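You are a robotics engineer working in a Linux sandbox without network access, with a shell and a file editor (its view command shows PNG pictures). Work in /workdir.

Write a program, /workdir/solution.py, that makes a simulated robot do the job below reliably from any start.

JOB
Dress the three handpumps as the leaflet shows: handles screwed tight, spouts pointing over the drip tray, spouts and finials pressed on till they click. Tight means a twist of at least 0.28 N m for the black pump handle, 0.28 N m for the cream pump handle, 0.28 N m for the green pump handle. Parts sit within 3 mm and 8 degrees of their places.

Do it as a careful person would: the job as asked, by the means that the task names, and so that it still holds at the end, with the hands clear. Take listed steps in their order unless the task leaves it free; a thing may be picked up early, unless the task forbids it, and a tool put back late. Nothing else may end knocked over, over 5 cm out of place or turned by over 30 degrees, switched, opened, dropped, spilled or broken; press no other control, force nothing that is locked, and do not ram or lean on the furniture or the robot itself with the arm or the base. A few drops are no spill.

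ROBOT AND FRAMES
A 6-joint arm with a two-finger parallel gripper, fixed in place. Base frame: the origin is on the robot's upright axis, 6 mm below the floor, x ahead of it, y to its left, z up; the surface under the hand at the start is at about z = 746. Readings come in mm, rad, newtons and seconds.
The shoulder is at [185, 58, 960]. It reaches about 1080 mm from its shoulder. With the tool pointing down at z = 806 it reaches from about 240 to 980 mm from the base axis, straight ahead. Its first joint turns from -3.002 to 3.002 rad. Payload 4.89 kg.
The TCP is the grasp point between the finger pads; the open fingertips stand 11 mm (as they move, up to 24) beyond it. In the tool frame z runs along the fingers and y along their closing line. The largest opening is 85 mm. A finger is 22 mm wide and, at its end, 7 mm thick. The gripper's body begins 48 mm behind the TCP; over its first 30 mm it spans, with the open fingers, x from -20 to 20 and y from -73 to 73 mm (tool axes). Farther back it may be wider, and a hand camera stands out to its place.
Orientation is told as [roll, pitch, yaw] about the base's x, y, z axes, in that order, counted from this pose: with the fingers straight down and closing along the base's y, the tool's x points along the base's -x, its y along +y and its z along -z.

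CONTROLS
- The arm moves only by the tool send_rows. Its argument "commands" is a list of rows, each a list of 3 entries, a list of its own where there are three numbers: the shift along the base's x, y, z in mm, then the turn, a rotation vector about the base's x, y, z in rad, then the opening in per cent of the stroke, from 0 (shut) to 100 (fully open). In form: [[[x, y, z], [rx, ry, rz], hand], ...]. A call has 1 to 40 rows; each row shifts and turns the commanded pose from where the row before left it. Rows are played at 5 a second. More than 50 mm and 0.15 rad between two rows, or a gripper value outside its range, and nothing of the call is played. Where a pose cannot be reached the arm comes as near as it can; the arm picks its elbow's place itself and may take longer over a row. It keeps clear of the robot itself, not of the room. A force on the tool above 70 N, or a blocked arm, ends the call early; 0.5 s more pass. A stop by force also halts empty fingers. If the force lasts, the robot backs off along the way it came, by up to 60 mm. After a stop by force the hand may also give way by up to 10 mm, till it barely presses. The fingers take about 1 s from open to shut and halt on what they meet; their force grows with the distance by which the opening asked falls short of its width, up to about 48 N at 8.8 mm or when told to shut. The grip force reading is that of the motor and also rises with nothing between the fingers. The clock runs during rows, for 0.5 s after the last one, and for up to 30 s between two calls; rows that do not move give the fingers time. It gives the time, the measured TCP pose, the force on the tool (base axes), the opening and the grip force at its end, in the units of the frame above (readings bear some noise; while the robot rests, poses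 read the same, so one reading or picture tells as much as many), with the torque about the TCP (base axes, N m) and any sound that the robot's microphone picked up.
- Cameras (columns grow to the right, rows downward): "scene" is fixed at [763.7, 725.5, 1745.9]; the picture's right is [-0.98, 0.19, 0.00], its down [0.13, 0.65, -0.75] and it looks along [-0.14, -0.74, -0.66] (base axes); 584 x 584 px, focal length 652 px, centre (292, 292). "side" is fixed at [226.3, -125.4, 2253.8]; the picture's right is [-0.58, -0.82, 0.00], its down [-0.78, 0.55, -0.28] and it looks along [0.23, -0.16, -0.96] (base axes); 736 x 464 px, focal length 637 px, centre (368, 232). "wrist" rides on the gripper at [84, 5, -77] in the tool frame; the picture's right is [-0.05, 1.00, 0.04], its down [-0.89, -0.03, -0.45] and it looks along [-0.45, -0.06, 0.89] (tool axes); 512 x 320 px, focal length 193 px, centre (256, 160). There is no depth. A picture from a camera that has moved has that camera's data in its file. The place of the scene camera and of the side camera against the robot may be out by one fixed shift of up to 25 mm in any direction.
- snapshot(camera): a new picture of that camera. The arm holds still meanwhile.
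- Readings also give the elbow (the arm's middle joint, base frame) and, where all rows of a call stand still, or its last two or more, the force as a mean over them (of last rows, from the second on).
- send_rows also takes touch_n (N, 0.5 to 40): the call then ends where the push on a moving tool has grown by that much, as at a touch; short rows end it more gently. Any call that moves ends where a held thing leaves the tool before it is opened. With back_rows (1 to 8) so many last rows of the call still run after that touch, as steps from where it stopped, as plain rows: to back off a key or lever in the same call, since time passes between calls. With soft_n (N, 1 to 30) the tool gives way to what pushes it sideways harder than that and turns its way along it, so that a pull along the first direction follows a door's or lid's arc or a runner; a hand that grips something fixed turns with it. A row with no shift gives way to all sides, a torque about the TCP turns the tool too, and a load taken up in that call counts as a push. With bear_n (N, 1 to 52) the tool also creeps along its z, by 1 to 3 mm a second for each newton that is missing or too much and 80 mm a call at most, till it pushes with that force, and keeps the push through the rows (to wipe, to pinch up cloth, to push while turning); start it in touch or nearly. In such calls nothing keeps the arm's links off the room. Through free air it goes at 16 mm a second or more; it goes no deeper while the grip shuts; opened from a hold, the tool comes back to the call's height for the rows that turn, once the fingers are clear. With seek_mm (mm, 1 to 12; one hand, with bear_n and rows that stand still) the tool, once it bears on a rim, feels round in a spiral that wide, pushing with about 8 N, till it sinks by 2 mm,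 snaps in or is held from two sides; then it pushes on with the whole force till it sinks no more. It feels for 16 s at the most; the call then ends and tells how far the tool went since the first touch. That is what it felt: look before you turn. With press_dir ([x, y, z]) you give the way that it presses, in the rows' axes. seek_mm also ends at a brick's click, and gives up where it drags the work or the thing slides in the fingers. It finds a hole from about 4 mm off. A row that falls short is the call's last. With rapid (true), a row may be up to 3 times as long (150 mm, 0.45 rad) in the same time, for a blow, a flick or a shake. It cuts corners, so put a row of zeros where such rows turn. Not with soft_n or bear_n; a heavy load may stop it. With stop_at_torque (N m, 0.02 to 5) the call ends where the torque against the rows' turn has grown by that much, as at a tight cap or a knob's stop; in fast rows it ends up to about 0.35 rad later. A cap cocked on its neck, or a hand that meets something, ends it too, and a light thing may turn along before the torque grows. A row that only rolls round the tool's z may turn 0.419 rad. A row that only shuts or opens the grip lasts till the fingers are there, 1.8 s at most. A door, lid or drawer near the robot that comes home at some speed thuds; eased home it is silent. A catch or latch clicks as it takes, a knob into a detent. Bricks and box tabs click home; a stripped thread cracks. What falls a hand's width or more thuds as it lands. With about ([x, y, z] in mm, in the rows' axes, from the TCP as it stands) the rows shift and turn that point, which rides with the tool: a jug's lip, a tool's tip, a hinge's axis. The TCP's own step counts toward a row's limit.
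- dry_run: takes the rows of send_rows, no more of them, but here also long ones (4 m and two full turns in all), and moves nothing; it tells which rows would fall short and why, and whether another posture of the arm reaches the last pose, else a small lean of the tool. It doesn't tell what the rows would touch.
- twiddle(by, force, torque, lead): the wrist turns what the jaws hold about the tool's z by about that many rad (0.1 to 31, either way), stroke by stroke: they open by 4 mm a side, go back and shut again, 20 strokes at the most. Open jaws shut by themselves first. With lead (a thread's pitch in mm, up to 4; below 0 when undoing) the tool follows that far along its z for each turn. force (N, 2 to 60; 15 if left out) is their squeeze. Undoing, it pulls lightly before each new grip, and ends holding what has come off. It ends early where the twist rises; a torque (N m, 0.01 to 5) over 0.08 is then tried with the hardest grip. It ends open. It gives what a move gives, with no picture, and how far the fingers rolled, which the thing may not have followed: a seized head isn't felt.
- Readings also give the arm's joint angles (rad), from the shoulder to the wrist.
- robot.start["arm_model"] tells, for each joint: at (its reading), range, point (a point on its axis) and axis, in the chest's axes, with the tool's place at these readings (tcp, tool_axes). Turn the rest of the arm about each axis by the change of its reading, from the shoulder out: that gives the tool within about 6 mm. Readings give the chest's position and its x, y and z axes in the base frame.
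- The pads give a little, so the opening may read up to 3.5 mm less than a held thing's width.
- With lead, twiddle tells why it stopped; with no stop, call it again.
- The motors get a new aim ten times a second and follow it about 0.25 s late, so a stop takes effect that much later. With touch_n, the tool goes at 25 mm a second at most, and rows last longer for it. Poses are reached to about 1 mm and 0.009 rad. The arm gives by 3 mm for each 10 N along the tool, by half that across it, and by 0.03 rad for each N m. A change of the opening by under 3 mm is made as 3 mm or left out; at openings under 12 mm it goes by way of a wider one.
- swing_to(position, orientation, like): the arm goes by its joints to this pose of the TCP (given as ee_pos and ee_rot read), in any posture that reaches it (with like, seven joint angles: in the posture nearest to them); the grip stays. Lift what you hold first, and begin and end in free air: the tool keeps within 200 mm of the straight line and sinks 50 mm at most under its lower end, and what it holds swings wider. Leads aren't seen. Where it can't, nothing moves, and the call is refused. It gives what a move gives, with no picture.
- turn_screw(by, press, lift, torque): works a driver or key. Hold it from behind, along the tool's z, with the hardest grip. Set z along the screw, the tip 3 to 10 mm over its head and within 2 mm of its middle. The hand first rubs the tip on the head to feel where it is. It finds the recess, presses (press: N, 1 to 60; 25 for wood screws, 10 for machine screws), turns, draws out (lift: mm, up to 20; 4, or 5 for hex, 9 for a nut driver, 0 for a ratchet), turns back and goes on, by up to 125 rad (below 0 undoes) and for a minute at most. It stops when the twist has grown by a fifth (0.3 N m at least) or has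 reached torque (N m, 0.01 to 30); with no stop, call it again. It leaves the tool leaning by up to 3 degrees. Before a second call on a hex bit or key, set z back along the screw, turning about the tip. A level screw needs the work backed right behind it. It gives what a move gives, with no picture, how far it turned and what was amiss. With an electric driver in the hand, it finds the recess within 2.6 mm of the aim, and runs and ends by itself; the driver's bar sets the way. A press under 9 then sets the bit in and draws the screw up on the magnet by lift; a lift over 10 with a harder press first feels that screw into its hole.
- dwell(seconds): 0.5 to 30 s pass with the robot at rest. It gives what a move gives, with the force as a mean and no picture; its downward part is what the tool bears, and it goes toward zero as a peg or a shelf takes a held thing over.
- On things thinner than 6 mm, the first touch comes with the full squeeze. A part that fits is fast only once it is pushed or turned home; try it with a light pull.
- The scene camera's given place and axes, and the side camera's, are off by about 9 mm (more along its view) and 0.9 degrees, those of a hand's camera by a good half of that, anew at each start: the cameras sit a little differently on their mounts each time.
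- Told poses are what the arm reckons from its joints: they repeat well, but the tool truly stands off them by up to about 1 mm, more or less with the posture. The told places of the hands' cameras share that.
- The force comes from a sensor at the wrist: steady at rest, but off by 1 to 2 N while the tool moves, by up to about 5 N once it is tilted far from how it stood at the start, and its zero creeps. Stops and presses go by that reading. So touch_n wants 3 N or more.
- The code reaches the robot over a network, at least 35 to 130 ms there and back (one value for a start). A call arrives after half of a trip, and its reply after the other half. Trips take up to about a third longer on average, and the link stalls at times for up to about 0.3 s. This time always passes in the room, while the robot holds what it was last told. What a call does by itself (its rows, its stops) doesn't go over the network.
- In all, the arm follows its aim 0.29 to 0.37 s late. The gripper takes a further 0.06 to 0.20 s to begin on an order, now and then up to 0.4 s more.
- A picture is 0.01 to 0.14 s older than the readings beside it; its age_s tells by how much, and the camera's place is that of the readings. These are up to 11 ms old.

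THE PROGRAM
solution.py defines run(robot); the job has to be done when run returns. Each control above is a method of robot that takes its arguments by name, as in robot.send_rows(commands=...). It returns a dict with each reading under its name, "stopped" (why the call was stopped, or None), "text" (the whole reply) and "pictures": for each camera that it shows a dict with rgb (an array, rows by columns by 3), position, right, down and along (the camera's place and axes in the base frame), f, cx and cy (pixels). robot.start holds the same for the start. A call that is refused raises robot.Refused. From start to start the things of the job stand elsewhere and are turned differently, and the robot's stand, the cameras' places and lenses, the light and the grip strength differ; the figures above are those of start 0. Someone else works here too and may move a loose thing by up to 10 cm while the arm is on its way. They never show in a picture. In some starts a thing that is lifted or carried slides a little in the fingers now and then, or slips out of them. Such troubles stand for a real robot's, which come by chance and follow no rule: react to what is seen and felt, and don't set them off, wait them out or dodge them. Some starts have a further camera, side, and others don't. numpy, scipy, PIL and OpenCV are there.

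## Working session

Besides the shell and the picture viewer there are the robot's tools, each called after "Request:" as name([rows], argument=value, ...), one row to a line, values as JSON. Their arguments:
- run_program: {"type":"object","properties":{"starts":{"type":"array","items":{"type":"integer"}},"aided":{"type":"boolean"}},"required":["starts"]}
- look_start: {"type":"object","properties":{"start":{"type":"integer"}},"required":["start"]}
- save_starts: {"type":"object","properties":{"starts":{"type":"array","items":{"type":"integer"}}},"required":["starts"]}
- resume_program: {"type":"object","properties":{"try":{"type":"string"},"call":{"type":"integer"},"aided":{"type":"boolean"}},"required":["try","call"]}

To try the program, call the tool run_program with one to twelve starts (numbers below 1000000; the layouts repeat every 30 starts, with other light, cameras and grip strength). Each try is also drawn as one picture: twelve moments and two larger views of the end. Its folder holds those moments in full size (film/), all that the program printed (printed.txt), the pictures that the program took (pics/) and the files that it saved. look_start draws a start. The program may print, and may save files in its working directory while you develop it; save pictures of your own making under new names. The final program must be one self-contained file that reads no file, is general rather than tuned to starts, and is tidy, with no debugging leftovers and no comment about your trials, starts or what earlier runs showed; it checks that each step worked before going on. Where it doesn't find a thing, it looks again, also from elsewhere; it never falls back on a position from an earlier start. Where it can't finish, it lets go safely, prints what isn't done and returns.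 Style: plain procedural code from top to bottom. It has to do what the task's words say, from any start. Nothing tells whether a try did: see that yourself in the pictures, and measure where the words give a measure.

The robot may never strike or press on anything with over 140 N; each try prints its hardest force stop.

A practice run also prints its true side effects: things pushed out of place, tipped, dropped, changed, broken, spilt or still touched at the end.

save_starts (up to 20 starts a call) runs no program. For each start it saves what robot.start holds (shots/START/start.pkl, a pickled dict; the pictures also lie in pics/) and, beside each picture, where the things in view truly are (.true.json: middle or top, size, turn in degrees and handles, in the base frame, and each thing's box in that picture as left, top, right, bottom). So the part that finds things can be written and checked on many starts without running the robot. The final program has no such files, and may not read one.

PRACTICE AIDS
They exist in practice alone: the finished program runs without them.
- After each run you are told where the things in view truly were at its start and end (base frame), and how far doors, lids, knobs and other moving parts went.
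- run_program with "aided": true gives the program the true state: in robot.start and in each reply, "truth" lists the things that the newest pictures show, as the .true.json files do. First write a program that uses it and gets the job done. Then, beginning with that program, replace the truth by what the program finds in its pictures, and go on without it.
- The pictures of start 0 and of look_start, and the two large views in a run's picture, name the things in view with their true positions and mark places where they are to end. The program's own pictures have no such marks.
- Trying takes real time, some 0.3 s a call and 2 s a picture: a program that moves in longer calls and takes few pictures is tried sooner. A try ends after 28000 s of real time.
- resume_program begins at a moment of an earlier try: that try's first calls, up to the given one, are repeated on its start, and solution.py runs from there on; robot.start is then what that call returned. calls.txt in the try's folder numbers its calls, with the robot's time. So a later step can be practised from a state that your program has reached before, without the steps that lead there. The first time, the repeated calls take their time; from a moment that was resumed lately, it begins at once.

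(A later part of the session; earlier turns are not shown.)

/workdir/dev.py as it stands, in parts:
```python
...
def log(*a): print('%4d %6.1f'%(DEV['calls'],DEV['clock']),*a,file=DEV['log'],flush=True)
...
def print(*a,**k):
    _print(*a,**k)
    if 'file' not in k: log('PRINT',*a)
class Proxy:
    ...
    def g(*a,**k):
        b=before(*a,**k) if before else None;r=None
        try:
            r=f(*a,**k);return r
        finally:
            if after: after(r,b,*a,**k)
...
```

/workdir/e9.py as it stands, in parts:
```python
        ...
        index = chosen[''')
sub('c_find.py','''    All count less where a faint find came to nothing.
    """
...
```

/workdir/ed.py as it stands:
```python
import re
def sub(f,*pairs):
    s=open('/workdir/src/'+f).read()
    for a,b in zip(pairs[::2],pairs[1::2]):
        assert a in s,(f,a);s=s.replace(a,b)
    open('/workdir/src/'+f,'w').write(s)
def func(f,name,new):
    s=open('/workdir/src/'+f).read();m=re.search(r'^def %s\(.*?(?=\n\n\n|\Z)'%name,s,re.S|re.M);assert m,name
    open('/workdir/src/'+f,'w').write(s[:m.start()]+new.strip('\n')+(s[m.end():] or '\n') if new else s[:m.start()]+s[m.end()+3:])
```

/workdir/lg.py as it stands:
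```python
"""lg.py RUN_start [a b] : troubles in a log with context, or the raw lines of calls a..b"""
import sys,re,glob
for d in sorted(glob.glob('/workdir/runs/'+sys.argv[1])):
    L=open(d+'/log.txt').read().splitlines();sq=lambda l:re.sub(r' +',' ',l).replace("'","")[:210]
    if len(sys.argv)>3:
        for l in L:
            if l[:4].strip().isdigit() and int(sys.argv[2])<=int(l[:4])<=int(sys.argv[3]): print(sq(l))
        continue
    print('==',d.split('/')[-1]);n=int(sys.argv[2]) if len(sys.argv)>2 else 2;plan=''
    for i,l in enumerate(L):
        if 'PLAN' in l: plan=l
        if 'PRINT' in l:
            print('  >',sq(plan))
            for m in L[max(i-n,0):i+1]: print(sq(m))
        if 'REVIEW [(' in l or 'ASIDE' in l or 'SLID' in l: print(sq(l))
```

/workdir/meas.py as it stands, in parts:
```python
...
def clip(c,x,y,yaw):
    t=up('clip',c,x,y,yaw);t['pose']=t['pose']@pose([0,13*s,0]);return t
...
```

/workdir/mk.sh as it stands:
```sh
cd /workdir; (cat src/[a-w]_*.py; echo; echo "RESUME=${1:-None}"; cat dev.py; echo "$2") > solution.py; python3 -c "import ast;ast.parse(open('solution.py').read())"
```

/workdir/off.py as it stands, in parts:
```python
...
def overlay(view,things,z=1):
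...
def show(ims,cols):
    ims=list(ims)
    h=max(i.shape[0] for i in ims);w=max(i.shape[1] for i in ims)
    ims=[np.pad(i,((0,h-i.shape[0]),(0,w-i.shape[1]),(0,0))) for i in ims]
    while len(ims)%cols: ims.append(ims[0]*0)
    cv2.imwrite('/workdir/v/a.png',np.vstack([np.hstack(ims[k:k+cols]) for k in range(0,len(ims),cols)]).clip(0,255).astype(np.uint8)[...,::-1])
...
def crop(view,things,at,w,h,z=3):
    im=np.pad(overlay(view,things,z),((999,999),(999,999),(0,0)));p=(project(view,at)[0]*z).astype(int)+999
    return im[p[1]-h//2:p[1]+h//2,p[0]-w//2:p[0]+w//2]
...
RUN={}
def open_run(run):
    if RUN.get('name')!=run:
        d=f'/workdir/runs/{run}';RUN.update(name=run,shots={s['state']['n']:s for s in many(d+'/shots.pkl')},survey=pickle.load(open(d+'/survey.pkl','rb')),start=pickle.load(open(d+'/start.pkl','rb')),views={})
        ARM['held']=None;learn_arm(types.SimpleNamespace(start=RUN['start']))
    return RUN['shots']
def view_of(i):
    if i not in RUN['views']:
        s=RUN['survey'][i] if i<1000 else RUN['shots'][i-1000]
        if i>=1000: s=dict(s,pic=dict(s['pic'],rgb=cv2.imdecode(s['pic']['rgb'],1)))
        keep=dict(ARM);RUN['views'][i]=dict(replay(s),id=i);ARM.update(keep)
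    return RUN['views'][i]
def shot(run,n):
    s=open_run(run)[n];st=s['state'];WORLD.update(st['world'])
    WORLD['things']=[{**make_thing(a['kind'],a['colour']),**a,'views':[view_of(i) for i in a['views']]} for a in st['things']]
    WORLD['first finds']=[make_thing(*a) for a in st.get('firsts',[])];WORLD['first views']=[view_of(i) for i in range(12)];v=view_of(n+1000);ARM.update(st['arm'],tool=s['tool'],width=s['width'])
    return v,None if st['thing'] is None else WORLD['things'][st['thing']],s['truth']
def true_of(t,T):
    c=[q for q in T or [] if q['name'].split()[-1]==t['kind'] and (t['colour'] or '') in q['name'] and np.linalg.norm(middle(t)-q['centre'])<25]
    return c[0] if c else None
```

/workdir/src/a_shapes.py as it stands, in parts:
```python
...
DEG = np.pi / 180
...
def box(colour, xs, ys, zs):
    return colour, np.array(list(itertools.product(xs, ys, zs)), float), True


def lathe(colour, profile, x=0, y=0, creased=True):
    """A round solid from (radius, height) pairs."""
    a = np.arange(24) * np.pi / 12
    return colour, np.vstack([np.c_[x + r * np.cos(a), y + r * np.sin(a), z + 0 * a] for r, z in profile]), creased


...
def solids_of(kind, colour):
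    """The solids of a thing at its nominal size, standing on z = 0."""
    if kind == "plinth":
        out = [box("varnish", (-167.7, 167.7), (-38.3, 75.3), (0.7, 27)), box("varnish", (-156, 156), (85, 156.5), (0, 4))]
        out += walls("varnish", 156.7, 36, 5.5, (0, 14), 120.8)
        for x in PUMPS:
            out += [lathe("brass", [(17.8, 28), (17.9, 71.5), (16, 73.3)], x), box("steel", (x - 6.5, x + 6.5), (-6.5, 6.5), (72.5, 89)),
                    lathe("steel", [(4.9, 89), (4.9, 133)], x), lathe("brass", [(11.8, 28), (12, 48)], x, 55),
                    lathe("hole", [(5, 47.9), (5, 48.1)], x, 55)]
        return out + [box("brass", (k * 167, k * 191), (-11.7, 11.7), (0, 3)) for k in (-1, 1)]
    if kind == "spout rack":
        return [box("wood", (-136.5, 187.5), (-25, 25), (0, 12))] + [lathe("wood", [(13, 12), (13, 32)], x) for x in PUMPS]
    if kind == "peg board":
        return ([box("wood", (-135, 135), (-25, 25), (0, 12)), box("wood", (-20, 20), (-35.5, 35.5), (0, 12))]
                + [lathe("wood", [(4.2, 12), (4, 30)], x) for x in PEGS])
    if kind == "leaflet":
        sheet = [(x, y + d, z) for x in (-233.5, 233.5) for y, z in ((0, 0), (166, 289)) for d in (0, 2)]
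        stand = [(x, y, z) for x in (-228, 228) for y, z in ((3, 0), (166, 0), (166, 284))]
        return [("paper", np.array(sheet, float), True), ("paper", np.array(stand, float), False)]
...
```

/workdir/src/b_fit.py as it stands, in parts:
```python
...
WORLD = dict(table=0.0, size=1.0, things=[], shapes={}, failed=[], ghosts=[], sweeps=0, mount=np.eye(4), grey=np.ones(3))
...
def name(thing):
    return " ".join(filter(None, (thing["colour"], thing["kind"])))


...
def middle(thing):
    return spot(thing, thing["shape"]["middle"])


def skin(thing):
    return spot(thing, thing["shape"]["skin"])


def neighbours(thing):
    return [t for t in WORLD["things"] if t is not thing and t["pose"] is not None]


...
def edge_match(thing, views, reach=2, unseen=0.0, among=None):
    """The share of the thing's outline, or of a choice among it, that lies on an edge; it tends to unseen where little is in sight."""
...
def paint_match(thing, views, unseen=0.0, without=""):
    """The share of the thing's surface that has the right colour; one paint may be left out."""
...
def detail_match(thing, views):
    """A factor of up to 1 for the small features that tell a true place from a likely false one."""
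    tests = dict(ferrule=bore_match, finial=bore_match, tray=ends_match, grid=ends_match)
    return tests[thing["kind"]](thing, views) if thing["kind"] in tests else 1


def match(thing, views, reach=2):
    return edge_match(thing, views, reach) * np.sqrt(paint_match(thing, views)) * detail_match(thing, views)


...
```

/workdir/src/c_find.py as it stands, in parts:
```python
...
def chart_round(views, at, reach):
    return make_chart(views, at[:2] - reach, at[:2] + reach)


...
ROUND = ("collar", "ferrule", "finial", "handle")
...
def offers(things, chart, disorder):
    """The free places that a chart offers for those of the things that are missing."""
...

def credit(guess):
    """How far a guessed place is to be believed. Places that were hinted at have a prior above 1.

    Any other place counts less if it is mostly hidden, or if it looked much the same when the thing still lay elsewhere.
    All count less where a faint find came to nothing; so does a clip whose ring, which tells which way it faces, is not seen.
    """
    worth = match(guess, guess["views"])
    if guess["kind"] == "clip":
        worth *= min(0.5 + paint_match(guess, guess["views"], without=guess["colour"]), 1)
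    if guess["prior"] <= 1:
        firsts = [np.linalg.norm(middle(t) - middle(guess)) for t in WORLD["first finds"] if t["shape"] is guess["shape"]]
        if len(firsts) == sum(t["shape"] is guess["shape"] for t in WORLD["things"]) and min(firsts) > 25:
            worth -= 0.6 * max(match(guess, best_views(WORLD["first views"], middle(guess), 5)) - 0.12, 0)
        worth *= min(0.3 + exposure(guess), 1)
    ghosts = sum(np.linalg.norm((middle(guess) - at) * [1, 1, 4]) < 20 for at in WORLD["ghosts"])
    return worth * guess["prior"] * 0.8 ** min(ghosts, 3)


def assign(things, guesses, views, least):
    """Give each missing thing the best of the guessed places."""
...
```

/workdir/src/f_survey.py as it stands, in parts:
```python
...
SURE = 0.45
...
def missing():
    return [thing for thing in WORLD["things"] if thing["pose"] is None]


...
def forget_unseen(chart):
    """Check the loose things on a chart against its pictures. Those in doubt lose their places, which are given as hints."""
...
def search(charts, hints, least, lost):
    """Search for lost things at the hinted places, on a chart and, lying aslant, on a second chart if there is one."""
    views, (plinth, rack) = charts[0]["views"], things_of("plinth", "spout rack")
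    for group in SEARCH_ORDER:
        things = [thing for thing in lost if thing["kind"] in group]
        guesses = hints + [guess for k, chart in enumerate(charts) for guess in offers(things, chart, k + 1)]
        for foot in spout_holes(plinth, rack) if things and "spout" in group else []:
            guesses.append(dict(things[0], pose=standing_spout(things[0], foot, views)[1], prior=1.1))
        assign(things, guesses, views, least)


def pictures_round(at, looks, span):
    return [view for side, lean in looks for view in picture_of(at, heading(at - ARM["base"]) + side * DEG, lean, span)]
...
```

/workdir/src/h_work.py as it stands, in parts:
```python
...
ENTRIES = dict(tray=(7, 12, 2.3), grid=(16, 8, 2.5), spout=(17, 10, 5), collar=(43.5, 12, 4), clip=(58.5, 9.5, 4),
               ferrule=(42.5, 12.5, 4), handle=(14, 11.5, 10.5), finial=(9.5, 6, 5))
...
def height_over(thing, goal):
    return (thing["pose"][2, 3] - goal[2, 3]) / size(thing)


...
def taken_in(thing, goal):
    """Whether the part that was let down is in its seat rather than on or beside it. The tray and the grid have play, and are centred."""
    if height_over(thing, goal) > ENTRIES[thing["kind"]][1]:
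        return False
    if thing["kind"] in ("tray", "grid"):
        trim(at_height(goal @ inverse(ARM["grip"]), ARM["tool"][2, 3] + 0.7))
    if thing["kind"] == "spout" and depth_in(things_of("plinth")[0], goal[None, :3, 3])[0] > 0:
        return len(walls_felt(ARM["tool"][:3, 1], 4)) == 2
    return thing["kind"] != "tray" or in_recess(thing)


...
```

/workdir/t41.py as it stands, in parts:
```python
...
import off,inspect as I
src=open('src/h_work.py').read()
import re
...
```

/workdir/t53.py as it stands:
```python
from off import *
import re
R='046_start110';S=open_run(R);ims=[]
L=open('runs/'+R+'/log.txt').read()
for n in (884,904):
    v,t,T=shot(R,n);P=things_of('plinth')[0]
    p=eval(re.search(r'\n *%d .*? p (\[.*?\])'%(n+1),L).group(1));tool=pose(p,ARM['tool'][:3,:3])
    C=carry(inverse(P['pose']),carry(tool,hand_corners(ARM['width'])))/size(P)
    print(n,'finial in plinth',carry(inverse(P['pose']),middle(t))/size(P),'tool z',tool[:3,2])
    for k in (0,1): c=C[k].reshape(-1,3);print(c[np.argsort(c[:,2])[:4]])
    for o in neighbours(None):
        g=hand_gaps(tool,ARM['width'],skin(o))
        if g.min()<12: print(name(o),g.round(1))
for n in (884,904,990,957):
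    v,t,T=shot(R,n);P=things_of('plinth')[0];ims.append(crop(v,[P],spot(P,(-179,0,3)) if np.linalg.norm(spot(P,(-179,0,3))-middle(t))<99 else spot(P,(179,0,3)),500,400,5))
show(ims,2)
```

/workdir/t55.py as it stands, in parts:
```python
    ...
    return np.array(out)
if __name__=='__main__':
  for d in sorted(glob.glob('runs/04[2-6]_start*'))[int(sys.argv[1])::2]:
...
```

View /workdir/v/a.png

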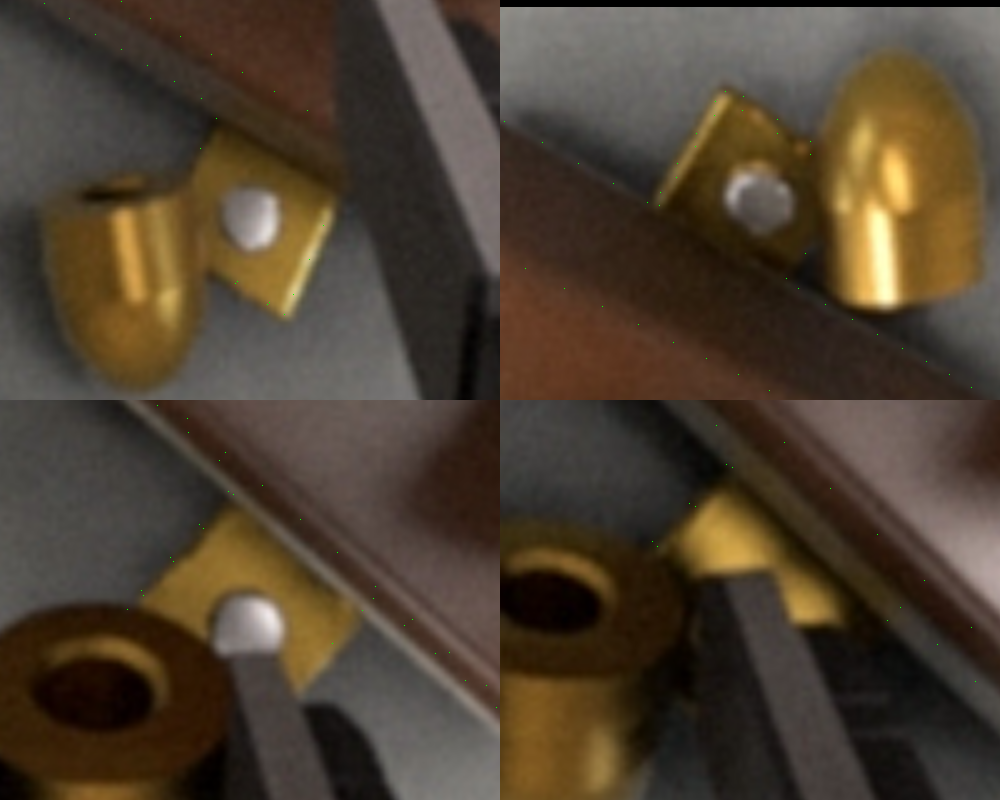

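```bash
cd /workdir && sed -n '/^def make_shape/,$p' src/a_shapes.py; sed -n '/^def scenery/,/^$/p' src/e_travel.py; sed -n '/^def facets\|^def faces\|^def solid/,/^$/p' src/a_shapes.py | head -5; grep -n '^def ' src/a_shapes.py | tail -8
```

```text
def make_shape(kind, colour):
    solids = solids_of(kind, colour)
    hulls = [ConvexHull(corners) for _, corners, _ in solids]
    corners = np.vstack([s[1] for s in solids])
    centre = (corners.min(0) + corners.max(0)) / 2
    radius = np.linalg.norm(corners - centre, axis=1).max()
    planes = [np.unique(h.equations.round(5), axis=0) for h in hulls]
    edges = [edge_samples(s[1], h, s[2], 2 + radius / 60) for s, h in zip(solids, hulls)]
    skin = [skin_samples(s[1], h, 2.5 + radius / 80) for s, h in zip(solids, hulls)]
    for i, k in itertools.combinations(range(len(solids)), 2):
        skin[i] = skin[i][(skin[i] @ planes[k][:, :3].T + planes[k][:, 3]).max(1) > 0.15]
    return dict(corners=corners, middle=centre, radius=radius, edges=np.vstack(edges), skin=np.vstack(skin),
                paint=np.repeat([s[0] for s in solids], [len(points) for points in skin]),
                inner=np.vstack([points + 2 * unit(s[1].mean(0) - points) for s, points in zip(solids, skin)]),
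                planes=np.vstack(planes).astype(np.float32), first=np.cumsum([0] + [len(p) for p in planes[:-1]]))
def scenery(things):
    """The things' surface points, and a map of the heights at which they are safely passed over."""
    cloud = np.vstack([np.zeros((0, 3))] + [skin(thing) for thing in things])
    relief = np.full((520, 520), WORLD["table"] + 65)
    np.maximum.at(relief, cells(cloud), cloud[:, 2])
    return dict(cloud=cloud, relief=25 + cv2.dilate(relief, cv2.getStructuringElement(cv2.MORPH_ELLIPSE, (13, 13))))

def solids_of(kind, colour):
    """The solids of a thing at its nominal size, standing on z = 0."""
    if kind == "plinth":
        out = [box("varnish", (-167.7, 167.7), (-38.3, 75.3), (0.7, 27)), box("varnish", (-156, 156), (85, 156.5), (0, 4))]
        out += walls("varnish", 156.7, 36, 5.5, (0, 14), 120.8)
80:def box(colour, xs, ys, zs):
84:def lathe(colour, profile, x=0, y=0, creased=True):
90:def tube(colour, radius, path):
97:def walls(colour, x, y, thick, zs, y0=0):
102:def solids_of(kind, colour):
147:def edge_samples(corners, hull, creased, step):
159:def skin_samples(corners, hull, step):
170:def make_shape(kind, colour):
```

```bash
cd /workdir && export OMP_NUM_THREADS=1 OPENBLAS_NUM_THREADS=1 && sed -n 159,168p src/a_shapes.py; cat > /tmp/e.py <<'E'
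from ed import *
sub('a_shapes.py','''        return out + [box("brass", (k * 167, k * 191), (-11.7, 11.7), (0, 3)) for k in (-1, 1)]
''','''        for k in (-1, 1):
            out += [box("brass", (k * 167, k * 191), (-11.7, 11.7), (0, 3)), lathe("steel", [(4.5, 3), (4.2, 5.5)], k * 180)]
        return out
''')
sub('c_find.py','* [1, 1, 4]) < 20','* [1, 1, 2]) < 20')
sub('f_survey.py','''        guesses = hints + [guess for k, chart in enumerate(charts) for guess in offers(things, chart, k + 1)]
        for foot''','''        guesses = [guess for k, chart in enumerate(charts) for guess in offers(things, chart, k + 1)]
        for guess in guesses:
            alike = [hint for hint in hints if hint["shape"] is guess["shape"] and np.linalg.norm(middle(hint) - middle(guess)) < 12]
            guess["prior"] *= max([1] + [hint["prior"] for hint in alike])
        for foot''','''        assign(things, guesses, views, least)


def pictures_round''','''        assign(things, hints + guesses, views, least)


def pictures_round''','''"""Search for lost things at the hinted places, on a chart''','''"""Search for lost things at and near the hinted places, on a chart''')
sub('h_work.py','''    if height_over(thing, goal) > ENTRIES[thing["kind"]][1]:
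        return False''','''    if height_over(thing, goal) > ENTRIES[thing["kind"]][1] or thing["kind"] in ROUND and np.hypot(*(thing["pose"] - goal)[:2, 3]) > 11:
        return False''')
E
PYTHONPATH=. python3 /tmp/e.py; python3 t53.py | grep '^plinth'
cat > t58.py <<'E'
"""t58.py RUN n1 n2 .. : replay the nearby search on these shots"""
from off import *
import off
def replay_search(R,ns,close=False):
    v,t,T=shot(R,ns[0]);V=[view_of(n+1000) for n in ns];b=[t['pose'] for t in WORLD['things']]
    th=[t for t in WORLD['things'] if t.get('doubted')][0]
    ch=chart_round(V,th['last'],240);h=forget_unseen(ch);search([ch],h,SURE,missing())
    print(R,ns,[(name(t),t['pose'] is not None and (middle(t).round(),t['pose'][:3,2]),round(float(t['score']),2)) for t,p in zip(WORLD['things'],b) if t['pose'] is not p]);return th,V
if __name__=='__main__':
    c=off.credit
    def cr(g):
        r=c(g)
        if r>.3: print('  ',name(g),middle(g).round(),g['pose'][:3,2],'prior %.2f edge %.2f paint %.2f det %.2f -> %.2f'%(g['prior'],edge_match(g,g['views']),paint_match(g,g['views']),detail_match(g,g['views']),r))
        return r
    off.credit=cr
    th,V=replay_search(sys.argv[1],[int(a) for a in sys.argv[2:]])
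    if th['pose'] is not None: show([crop(v,[th],middle(th),400,400,8) for v in V],3)
E
python3 t58.py 046_start110 1033 1035 1037;
```

```text
def skin_samples(corners, hull, step):
    """Points on a solid's surface, about a step apart."""
    points = []
    for a, b, c in corners[hull.simplices]:
        n = int(max(np.linalg.norm(b - a), np.linalg.norm(c - a), np.linalg.norm(c - b)) / step * 1.5) + 1
        u, v = np.nonzero(np.add.outer(np.arange(n + 1), np.arange(n + 1)) <= n)
        points.append(a + np.outer(u / n, b - a) + np.outer(v / n, c - a))
    points = np.vstack([corners] + points)
    return points[np.unique(np.floor(points / step).astype(int) @ [1, 1000, 1000000], return_index=True)[1]]

plinth [ 2.9  8.2 33.3 26.8 26.4 35.  35.  35.  35.  35.  26.3]
plinth [ 3.   8.4 33.4 24.6 24.6 35.  35.  35.  35.  35.  78.7]
   finial [ 570. -356.  746.] [ 0. -0.  1.] prior 1.25 edge 0.48 paint 0.86 det 1.00 -> 0.56
   finial [ 570. -356.  746.] [ 0. -0.  1.] prior 1.25 edge 0.48 paint 0.87 det 1.00 -> 0.56
   finial [ 569. -355.  756.] [0.05 0.04 1.  ] prior 0.85 edge 0.50 paint 0.84 det 1.00 -> 0.39
   finial [ 568. -355.  763.] [0.05 0.05 1.  ] prior 0.85 edge 0.47 paint 0.80 det 1.00 -> 0.35
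   finial [ 567. -356.  742.] [-1.   -0.03 -0.05] prior 1.06 edge 0.73 paint 0.81 det 1.00 -> 0.69
   finial [ 567. -356.  743.] [-1.   -0.04 -0.05] prior 1.06 edge 0.72 paint 0.81 det 1.00 -> 0.69
   finial [ 566. -356.  746.] [-1.   -0.04 -0.05] prior 0.85 edge 0.68 paint 0.80 det 1.00 -> 0.52
046_start110 [1033, 1035, 1037] [('finial', (array([ 567., -356.,  742.]), array([-1.  , -0.03, -0.05])), 0.69)]
```

```bash
cd /workdir && export OMP_NUM_THREADS=1 OPENBLAS_NUM_THREADS=1 && sed -i 's/\[(4.5, 3), (4.2, 5.5)\], k \* 180/[(5, 3), (4.5, 6.5)], k * 180.5/' src/a_shapes.py; python3 t53.py | grep '^plinth'
cat > t59.py <<'E'
"""replay all first-stage look_again searches and compare with what the run found / the truth"""
from off import *
for d in sorted(glob.glob('runs/%s_start*'%(sys.argv[2] if sys.argv[2:] else '04[2-6]')))[int(sys.argv[1])::2]:
    R=d[5:];S=open_run(R);L=open(d+'/log.txt').read().splitlines();ns=sorted(S)
    for l in [l for l in L if 'REVIEW' in l][:7]:
        n=int(l.split()[0]);g=[]
        for m in ns[::-1]:
            if m<=n:
                if S[m]['state']['tag'] or g and g[-1]-m>4: break
                g.append(m)
        N=len(g);g=g[::-1][:3]
        if len(g)<3: continue
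        try: v,t,T=shot(R,g[-1])
        except Exception as e: continue
        V=[view_of(m+1000) for m in g];th=[t for t in WORLD['things'] if t.get('doubted') and 'last' in t]
        if not th: continue
        b=[dict(t) for t in WORLD['things']];ch=chart_round(V,th[0]['last'],240);h=forget_unseen(ch);lost=missing();search([ch],h,SURE,lost)
        after=S[min([m for m in ns if m>n] or [ns[-1]])]['state']['things']
        for t in lost:
            if t['pose'] is None: print(R,g[0],name(t),'none, run took',N);continue
            q=true_of(t,T);olds=[dict(t,pose=a['pose']) for a in after if a['kind']==t['kind'] and a['pose'] is not None]
            o=min(olds,key=lambda o:np.linalg.norm(middle(o)-middle(t)));dd=np.linalg.norm(middle(o)-middle(t));da=np.arccos(min(1,o['pose'][:3,2]@t['pose'][:3,2]))/DEG
            if dd>3 or da>10: print(R,g[0],name(t),'%.2f differs %.0f mm %.0f deg'%(t['score'],dd,da),'tilt %.0f'%(np.arccos(min(1,t['pose'][2,2]))/DEG),q and ((q['centre']-middle(t)).round(1),q['tilt']),flush=True)
            else: print('same')
E
python3 t59.py 0 > v/o0.txt 2>&1 & python3 t59.py 1 > v/o1.txt 2>&1; wait; cat v/o0.txt v/o1.txt | grep -c same;  cat v/o0.txt v/o1.txt | grep -v same | cut -c1-160
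```

```text
plinth [ 2.   8.2 33.3 26.8 26.4 35.  35.  35.  35.  35.  26.3]
plinth [ 1.8  8.4 33.4 24.6 24.6 35.  35.  35.  35.  35.  78.7]
97
042_start87 603 green handle none, run took 19
043_start100 202 spout none, run took 19
043_start102 734 finial 0.63 differs 10 mm 40 deg tilt 91 (array([-1.8,  1.5,  0.8]), 98)
043_start102 800 finial none, run took 38
043_start104 688 green handle 0.63 differs 3 mm 5 deg tilt 90 None
044_start102 800 finial 0.57 differs 511 mm 58 deg tilt 58 (array([ 2.5, -0.3, -5.9]), 98)
044_start102 800 finial 0.45 differs 511 mm 58 deg tilt 58 (array([ 2.5, -0.3, -5.9]), 98)
044_start102 800 finial none, run took 57
044_start102 800 finial none, run took 76
044_start102 800 finial none, run took 95
044_start102 800 finial none, run took 114
044_start102 800 finial none, run took 133
046_start107 226 spout none, run took 7
046_start111 243 spout none, run took 6
045_start102 800 finial 0.56 differs 10 mm 150 deg tilt 58 (array([ 2.4, -0.3, -5.5]), 98)
045_start102 800 finial none, run took 44
045_start102 800 finial none, run took 66
045_start102 800 finial none, run took 88
045_start102 800 finial none, run took 110
045_start102 800 finial none, run took 132
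045_start102 800 finial none, run took 153
046_start106 118 tray 0.62 differs 77 mm 0 deg tilt 0 (array([ 0.4,  0.3, -0.4]), 0)
046_start106 203 tray 0.61 differs 85 mm 0 deg tilt 0 (array([ 0.5,  0.7, -0.4]), 0)
046_start106 284 tray 0.61 differs 91 mm 0 deg tilt 0 (array([ 0.2,  1.1, -0.4]), 0)
046_start108 503 ferrule none, run took 22
046_start108 558 ferrule none, run took 3
046_start110 145 spout none, run took 22
046_start110 493 ferrule none, run took 22
```

```bash
cd /workdir && export OMP_NUM_THREADS=1 OPENBLAS_NUM_THREADS=1 && cat > /tmp/e.py <<'E'
from ed import *
sub('c_find.py','''def credit(guess):
    """How far a guessed place is to be believed. Places that were hinted at have a prior above 1.

    Any other place counts less if it is mostly hidden, or if it looked much the same when the thing still lay elsewhere.
    All count less where a faint find came to nothing; so does a clip whose ring, which tells which way it faces, is not seen.
    """
    worth = match(guess, guess["views"])
''','''def could_rest(thing):
    """Whether a round thing lies on the table in one of its usual tilts, or else touches another thing."""
    tilt, points = np.arccos(np.clip(thing["pose"][2, 2], -1, 1)) / DEG, skin(thing)
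    if abs((tilt + 45) % 90 - 45) < 18 and points[:, 2].min() < WORLD["table"] + 4:
        return True
    others = [skin(other) for other in neighbours(thing)]
    return cKDTree(points).query(np.vstack(others), distance_upper_bound=7)[0].min() < 7


def credit(guess):
    """How far a guessed place is to be believed. Places that were hinted at have a prior above 1.

    Any other place counts less if it is mostly hidden, or if it looked much the same when the thing still lay elsewhere.
    All count less where a faint find came to nothing; so does a clip whose ring, which tells which way it faces, is not seen.
    """
    worth = match(guess, guess["views"])
    if guess["kind"] in ROUND and not could_rest(guess):
        worth *= 0.8
''')
E
PYTHONPATH=. python3 /tmp/e.py; for k in 107 111 108; do echo == $k; grep  'PRINT\|REVIEW\|SLID\|ASIDE' runs/046_start$k/log.txt | cut -c1-190 | head -22; done
```

```text
== 107
  34   99.4 PLAN cream handle ASIDE c0 0/10 hold (0, 0, 110) open 55/53 r 697 cpu 13
  61  178.1 REVIEW []
 188  443.2 SLID spout [ 2.3 -0.  -3.6] 
 194  451.0 SLID spout [-2.3  0.   3.6] 
 221  498.6 PRINT Trouble: the spout slipped out of the fingers.
 238  539.2 REVIEW [('spout', [248.0, -913.0, 757.0], 0.48)]
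 326  787.1 SLID collar [-5.4  0.   7.5] TRUE-est(tool) [ 5.8  0.2 -2. ] tilt 2/8 yaw -45
 326  787.1 PRINT Trouble: the collar has slid too far in the fingers.
 341  819.4 REVIEW []
 374  889.6 PRINT Trouble: INJECTED drop of red clip 58 mm 19 deg.
 410  971.2 REVIEW [('red clip', None, 1.0)]
 410  971.2 PLAN black handle ASIDE c2 0/0 hold (0, 0, 126) open 56/54 r 624 cpu 8
 462 1117.4 REVIEW [('red clip', None, 1.0), ('black handle', [151.0, -610.0, 756.0], 0.69)]
 462 1117.4 PRINT Trouble: no such part lies where the hand can take it.
 495 1224.4 REVIEW [('red clip', None, 1.0)]
 495 1224.4 PRINT Trouble: no such part lies where the hand can take it.
 528 1332.9 REVIEW [('red clip', None, 1.0)]
 528 1332.9 PRINT Trouble: no such part lies where the hand can take it.
 561 1439.9 REVIEW [('red clip', None, 1.0)]
 561 1439.9 PRINT Trouble: no such part lies where the hand can take it.
 594 1548.8 REVIEW [('red clip', None, 1.0)]
 594 1548.8 PRINT Trouble: no such part lies where the hand can take it.
== 111
 159  416.5 SLID spout [ 2.  -0.  -1.4] 
 209  533.0 SLID spout [-3.1  0.   3.5] 
 229  582.0 PRINT Trouble: the spout did not go into its seat.
 240  601.2 PRINT Trouble: the spout is not where it was put.
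 253  633.1 REVIEW [('spout', [261.0, -590.0, 751.0], 0.45)]
 253  633.1 PLAN red clip ASIDE c0 0/0 hold (0, -35.5, 52) open 22/20 r 743 cpu 34
 263  685.6 PRINT Trouble: INJECTED drop of red clip 44 mm 17 deg.
 272  706.3 REVIEW [('red clip', [410.0, -610.0, 774.0], 0.53)]
 272  706.3 PLAN red clip ASIDE c0 0/0 hold (0, -35.5, 52) open 22/20 r 724 cpu 33
 297  784.8 REVIEW []
 395 1034.3 PRINT Trouble: the red clip is not where it was.
 401 1050.6 REVIEW [('red clip', [248.0, -490.0, 774.0], 0.58)]
 482 1228.2 PRINT Trouble: INJECTED drop of ferrule 60 mm 19 deg.
 491 1249.1 REVIEW [('ferrule', [679.0, 39.0, 750.0], 0.56)]
 664 1698.5 PLAN green handle ASIDE c3 24/25 hold (0, 0, 110) open 57/55 r 686 cpu 46
 677 1753.2 SLID green handle [ 0.3 -0.   0.5] 
 689 1778.2 REVIEW [('green handle', [584.0, -25.0, 753.0], 0.61)]
 760 1970.2 PRINT Trouble: INJECTED drop of finial 66 mm 12 deg.
 769 1987.9 REVIEW [('finial', [526.0, -67.0, 747.0], 0.62)]
 779 2010.7 PRINT Trouble: INJECTED drop of finial 54 mm 11 deg.
 788 2030.3 REVIEW [('finial', [920.0, 160.0, 750.0], 0.61)]
 860 2176.4 PRINT The three pumps are dressed.
== 108
 267  659.3 PLAN collar ASIDE c0 0/0 hold (0, 0, 5) open 68/66 r 849 cpu 20
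 294  732.1 REVIEW []
 326  804.6 PRINT Trouble: INJECTED drop of red clip 40 mm 18 deg.
 335  823.3 REVIEW [('red clip', [454.0, -685.0, 770.0], 0.54)]
 412  973.7 PRINT Trouble: INJECTED drop of ferrule 48 mm 26 deg.
 421  994.8 REVIEW [('ferrule', [635.0, -1.0, 746.0], 0.47)]
 461 1118.0 PLAN ferrule ASIDE c9 58-/30 hold (0, 0, 14) open 42/40 r 585 cpu 40
 471 1165.4 SLID ferrule [-2.7 -0.   1.3] TRUE-est(tool) [ 3.1  0.  -1.8] tilt 90/92 yaw 179
 488 1199.6 REVIEW []
 499 1220.7 PRINT Trouble: the ferrule slipped out of the fingers.
 545 1329.6 REVIEW [('ferrule', [780.0, -12.0, 747.0], 0.59)]
 553 1375.6 PRINT Trouble: the ferrule slipped out of the fingers.
 562 1395.2 REVIEW [('ferrule', [795.0, -11.0, 746.0], 0.45)]
 568 1441.6 PRINT Trouble: the ferrule is not where it was.
 577 1459.2 REVIEW []
 789 2032.2 PRINT Trouble: INJECTED drop of finial 34 mm 13 deg.
 798 2050.7 REVIEW [('finial', [796.0, 85.0, 749.0], 0.57)]
 809 2074.9 PRINT Trouble: INJECTED drop of finial 58 mm 26 deg.
 818 2093.0 REVIEW [('finial', [867.0, 72.0, 745.0], 0.49)]
 858 2168.8 SLID finial [-1.  -0.   0.5] TRUE-est(tool) [ 1.3 -0.2 -0.4] tilt 0/10 yaw 120
 901 2258.7 PRINT The three pumps are dressed.
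```

```bash
cd /workdir && export OMP_NUM_THREADS=1 OPENBLAS_NUM_THREADS=1 && sh mk.sh && mkdir -p bak/14 && cp src/*.py bak/14/ && python3 lg.py 046_start111 140 241 | cut -c1-175 | grep -v 'array(\[0., 0., 0.\])) p' | awk 'NR<34 || /inhand|WALLS|SLID|INSERT|stayed|PRINT/ || NR>88'; python3 - <<'E'
from off import *
R='046_start111';S=open_run(R);ns=[n for n in sorted(S) if 145<n<241];print(ns);ims=[]
for n in ns:
    v,t,T=shot(R,n);ims.append(overlay(v,[t],2)[:,212:812])
ims=[cv2.resize(i,None,fx=.7,fy=.7,interpolation=cv2.INTER_AREA) for i in ims]
show(ims[-9:],3)
E
```

```text
 141 363.6 . (6, array([18.8, 21.2, 35. ])) p [697.9, -244.9, 868.0] F [-1.4, 0.5, -1.9] T [-0.15, 0.05, 0.16] w 26.4 
 142 363.6 stayed spout moved(tool) [0. 0. 0.] [0. 0. 0.] edge 0.65 paint 0.86 TRUE-est(tool) [-0.5 0.6 0. ] tilt 0/0 yaw -1
 142 363.6 FILL spout (0, 55, 31.3)
 142 363.6 PLAN spout seat c9 39/39 hold (0, 0, 38) open 29/27 r 680 cpu 17
 143 383.1 . (6, array([ 0. , 0. , 127.8])) p [697.5, -244.8, 995.7] F [-1.3, 0.6, -1.6] T [-0.15, 0.04, 0.15] w 26.4 
 144 390.7 . (34, array([-452.7, -428.3, -17. ])) p [245.5, -673.6, 978.5] F [1.8, -0.3, 1.0] T [-0.06, 0.18, 0.12] w 29.1 
 145 390.7 check spout moved(tool) [ 1.1 -0.5 0.6] [-0.3 0.1 0.3] edge 0.62 paint 0.90 
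 146 399.1 . (37, array([ 16.1, 23.3, -162.3])) {touch_n: 6} p [261.4, -649.9, 816.6] F [1.5, -0.3, 0.5] T [-0.03, 0.09, 0.1] w 29.1 
 147 399.1 check spout moved(tool) [-0. -0.1 -0. ] [-0. -0. 0.1] edge 0.63 paint 0.86 
 148 400.5 . (2, array([ 0.3, -0.4, -0.4])) {touch_n: 6} p [261.3, -649.9, 815.5] F [1.9, -0.8, 0.9] T [-0.01, 0.17, 0.16] w 29.1 
 149 401.6 . twiddle {seconds: 0.5} p [261.3, -649.9, 815.6] F [2.0, -1.0, 1.0] T [0.01, 0.17, 0.17] w 29.1 
 151 404.6 . (2, array([-1.4, 1. , 0. ])) {touch_n: 8} p [260.2, -648.9, 815.1] F [1.7, -0.4, 0.9] T [-0.07, 0.2, 0.12] w 10.5 
 152 406.6 . (6, array([ 0., 0., 21.])) p [259.8, -649.2, 836.8] F [2.0, -0.2, -0.1] T [-0.07, 0.19, 0.12] w 10.5 
 153 408.2 . (4, array([ 0., 0., 13.])) p [259.9, -649.1, 849.3] F [1.8, -0.3, -0.6] T [-0.01, 0.15, 0.11] w 10.5 
 154 409.4 . twiddle {seconds: 0.5} p [259.9, -649.2, 849.2] F [1.6, -0.1, -0.3] T [-0.05, 0.15, 0.09] w 10.5 
 154 409.4 WEIGHT 1.30
 156 409.4 inhand spout moved(tool) [0. 0. 0.] [0. 0. 0.] edge 0.66 paint 0.79 
 157 411.2 . (2, array([ 0. , 0. , 40.8])) p [260.2, -649.7, 890.5] F [2.1, -0.4, 0.0] T [-0.03, 0.22, 0.13] w 10.5 
 158 416.5 . (22, array([331.9, 283. , 8.1])) p [591.5, -365.7, 898.4] F [1.3, -0.4, -0.4] T [-0.01, 0.1, 0.07] w 10.5 
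 159 416.5 SLID spout [ 2. -0. -1.4] 
 159 416.5 inhand spout moved(tool) [ 2. -0. -1.4] [-0. -2.9 -0. ] edge 0.61 paint 0.78 
 160 419.7 . (8, array([ 1.2, 0.5, -1.3])) p [592.8, -365.7, 897.0] F [1.4, -0.6, -0.1] T [0.01, 0.15, 0.1] w 10.5 
 161 419.7 inhand spout moved(tool) [0. 0. 0.] [0. 0. 0.] edge 0.58 paint 0.80 
 162 422.9 . (9, array([ -0.1, 0.5, -38.3])) {touch_n: 5} p [592.8, -365.0, 858.6] F [1.8, -0.4, 0.5] T [-0.04, 0.23, 0.12] w 10.5 
 163 422.9 inhand spout moved(tool) [0. 0. 0.] [0. 0. 0.] edge 0.63 paint 0.74 
 164 424.7 . (2, array([-0.1, -0.2, 0.1])) {touch_n: 5} p [592.9, -365.0, 858.5] F [1.7, -0.6, 0.2] T [0.0, 0.19, 0.12] w 10.5 
 165 426.9 . (15, array([ 0. , 0. , -33.8])) {touch_n: 4} p [593.3, -364.6, 846.3] F [2.3, -0.1, -0.3] T [-0.01, 0.17, 0.09] w 10.5 stopped in row 8: the force on the tool cha
 166 435.2 . (5, array([0., 0., 0.])) {bear_n: 8, seek_mm: 3, press_dir: [0, 0, -1]} p [592.4, -365.4, 832.9] F [0.6, -3.2, -1.6] T [0.03, 0.07, 0.11] w 10.5 stopped in row 5:
 167 436.5 . (5, array([ 0. , 0. , -8.2])) {touch_n: 4} p [592.4, -365.4, 832.9] F [1.7, -0.1, 1.1] T [-0.09, 0.1, 0.07] w 10.5 stopped in row 3: the force on the tool changed
 168 437.7 . (2, array([0., 0., 1.])) p [592.4, -365.4, 832.9] F [0.3, -4.2, -2.6] T [-0.05, 0.06, 0.1] w 10.5 
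 169 438.9 . (7, array([-6. , 5.3, 0. ])) {touch_n: 4} p [592.4, -365.3, 832.9] F [1.2, -1.5, -2.5] T [-0.11, 0.05, 0.08] w 10.5 stopped in row 3: the force on the tool change
 170 440.2 . (2, array([ 0. , -0.1, 1. ])) p [592.4, -365.3, 832.9] F [0.0, -5.3, -6.4] T [-0.09, 0.07, 0.08] w 10.5 
 171 441.4 . (7, array([ 6. , -5.3, 0. ])) {touch_n: 4} p [592.4, -365.3, 832.9] F [0.5, -1.0, -3.1] T [-0.02, 0.13, 0.09] w 10.5 stopped in row 3: the force on the tool chang
 172 442.6 WALLS spout [-1.4 1.6]
 172 442.6 INSERTED spout [-0.4 -0.6 -0.8] [-0.4 0.2 -0.3]
 176 448.3 stayed spout moved(tool) [0. 0. 0.] [0. 0. 0.] edge 0.59 paint 0.79 
 192 489.4 inhand spout moved(tool) [0. 0. 0.] [0. 0. 0.] edge 0.57 paint 0.89 
 195 495.5 inhand spout moved(tool) [0. 0. 0.] [ 0. 0. -0.] edge 0.57 paint 0.93 
 197 498.4 inhand spout moved(tool) [ 0. 0. -0.] [-0. -0. 0.] edge 0.51 paint 0.93 
 206 529.0 WALLS spout []
 209 533.0 SLID spout [-3.1 0. 3.5] 
 209 533.0 inhand spout moved(tool) [-3.1 0. 3.5] [ 0. -8.4 0. ] edge 0.51 paint 0.93 
 218 562.2 WALLS spout []
 221 566.2 inhand spout moved(tool) [0. 0. 0.] [0. 0. 0.] edge 0.32 paint 0.87 
 222 567.9 . (2, array([0.1, 0.1, 0.6])) {touch_n: 5} p [516.8, -443.8, 897.4] F [-1.2, 0.6, -1.0] T [-0.01, -0.14, 0.01] w 10.5 
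 223 571.1 . (15, array([ 0. , 0. , -34.2])) {touch_n: 4} p [516.4, -444.0, 872.6] F [-1.0, 0.2, 0.4] T [0.04, -0.08, 0.02] w 10.5 stopped in row 13: the force on the tool cha
 224 572.3 . (2, array([0., 0., 1.])) p [516.3, -443.9, 873.2] F [-1.0, 0.4, -1.1] T [0.0, -0.15, 0.0] w 10.5 
 225 574.5 . (7, array([-5.3, -6. , 0. ])) {touch_n: 4} p [511.6, -450.1, 873.2] F [-1.0, 0.8, -1.2] T [-0.04, -0.13, -0.01] w 10.5 
 226 575.9 . (3, array([5.3, 6. , 0. ])) p [516.5, -443.9, 873.2] F [-0.7, 0.2, -1.3] T [0.02, -0.12, 0.0] w 10.5 
 227 578.1 . (7, array([5.3, 6. , 0. ])) {touch_n: 4} p [522.2, -437.9, 873.2] F [-1.2, 0.2, -1.4] T [-0.01, -0.17, 0.03] w 10.5 
 228 579.5 . (3, array([-5.3, -6. , 0. ])) p [517.0, -444.0, 873.1] F [-1.5, 1.3, -1.0] T [-0.02, -0.11, -0.03] w 10.5 
 228 579.5 WALLS spout []
 229 582.0 . (8, array([ 0. , 0. , 34.1])) p [517.0, -443.9, 907.5] F [-1.2, 0.3, -1.5] T [0.0, -0.17, -0.01] w 10.5 
 229 582.0 INSERTED spout [ 0.5 -0.6 35.4] [-0.3 -0.1 -0.4]
 229 582.0 PRINT Trouble: the spout did not go into its seat.
 230 583.5 . (1, array([ 0. , 0. , 21.3])) p [516.9, -444.1, 928.7] F [-1.1, 0.7, -1.7] T [-0.08, -0.18, -0.03] w 10.5 
 231 588.3 . (20, array([-349.3, -132.4, -0. ])) p [167.6, -576.1, 929.0] F [1.3, 0.3, -0.6] T [-0.02, 0.12, -0.04] w 10.5 
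 232 588.3 inhand spout moved(tool) [0. 0. 0.] [0. 0. 0.] edge 0.38 paint 0.85 
 233 591.9 . (12, array([ -0.5, -0.3, -50.1])) {touch_n: 5} p [167.8, -576.4, 878.8] F [0.9, -0.4, -0.1] T [0.02, 0.11, 0.03] w 10.5 
 234 593.1 . (2, array([-0.7, -0. , 0.1])) {touch_n: 6} p [166.8, -576.6, 878.4] F [0.6, 0.1, 0.0] T [-0.03, 0.09, -0.02] w 10.5 
 235 593.1 inhand spout moved(tool) [0. 0. 0.] [0. 0. 0.] edge 0.34 paint 0.83 
 236 594.6 . (2, array([0.3, 0.2, 0.5])) {touch_n: 5} p [167.3, -576.5, 879.3] F [0.7, 0.1, -0.5] T [-0.02, 0.06, -0.03] w 10.5 
 237 597.6 . (15, array([ 0. , 0. , -34.4])) {touch_n: 4} p [166.6, -576.6, 855.7] F [0.7, 0.0, 0.5] T [-0.02, 0.08, -0.03] w 10.5 stopped in row 12: the force on the tool cha
 237 597.6 INSERTED spout [-1.2 -0.1 1.8] [ 0. 0.4 -0.2]
 239 601.2 . (6, array([-24.2, -6.6, 37.4])) p [143.1, -583.0, 893.2] F [0.8, -0.1, -0.5] T [0.04, -0.01, -0.04] w 26.4 
 240 601.2 stayed spout moved(tool) [0. 0. 0.] [0. 0. 0.] edge 0.28 paint 0.41 
 240 601.2 PRINT Trouble: the spout is not where it was put.
 241 602.8 . (3, array([ 0. , 0. , 68.1])) p [143.1, -582.6, 961.0] F [0.7, 0.0, -0.4] T [0.01, -0.03, -0.03] w 26.4 
[147, 155, 156, 159, 161, 163, 176, 179, 183, 191, 192, 195, 197, 209, 221, 232, 235, 240]
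```

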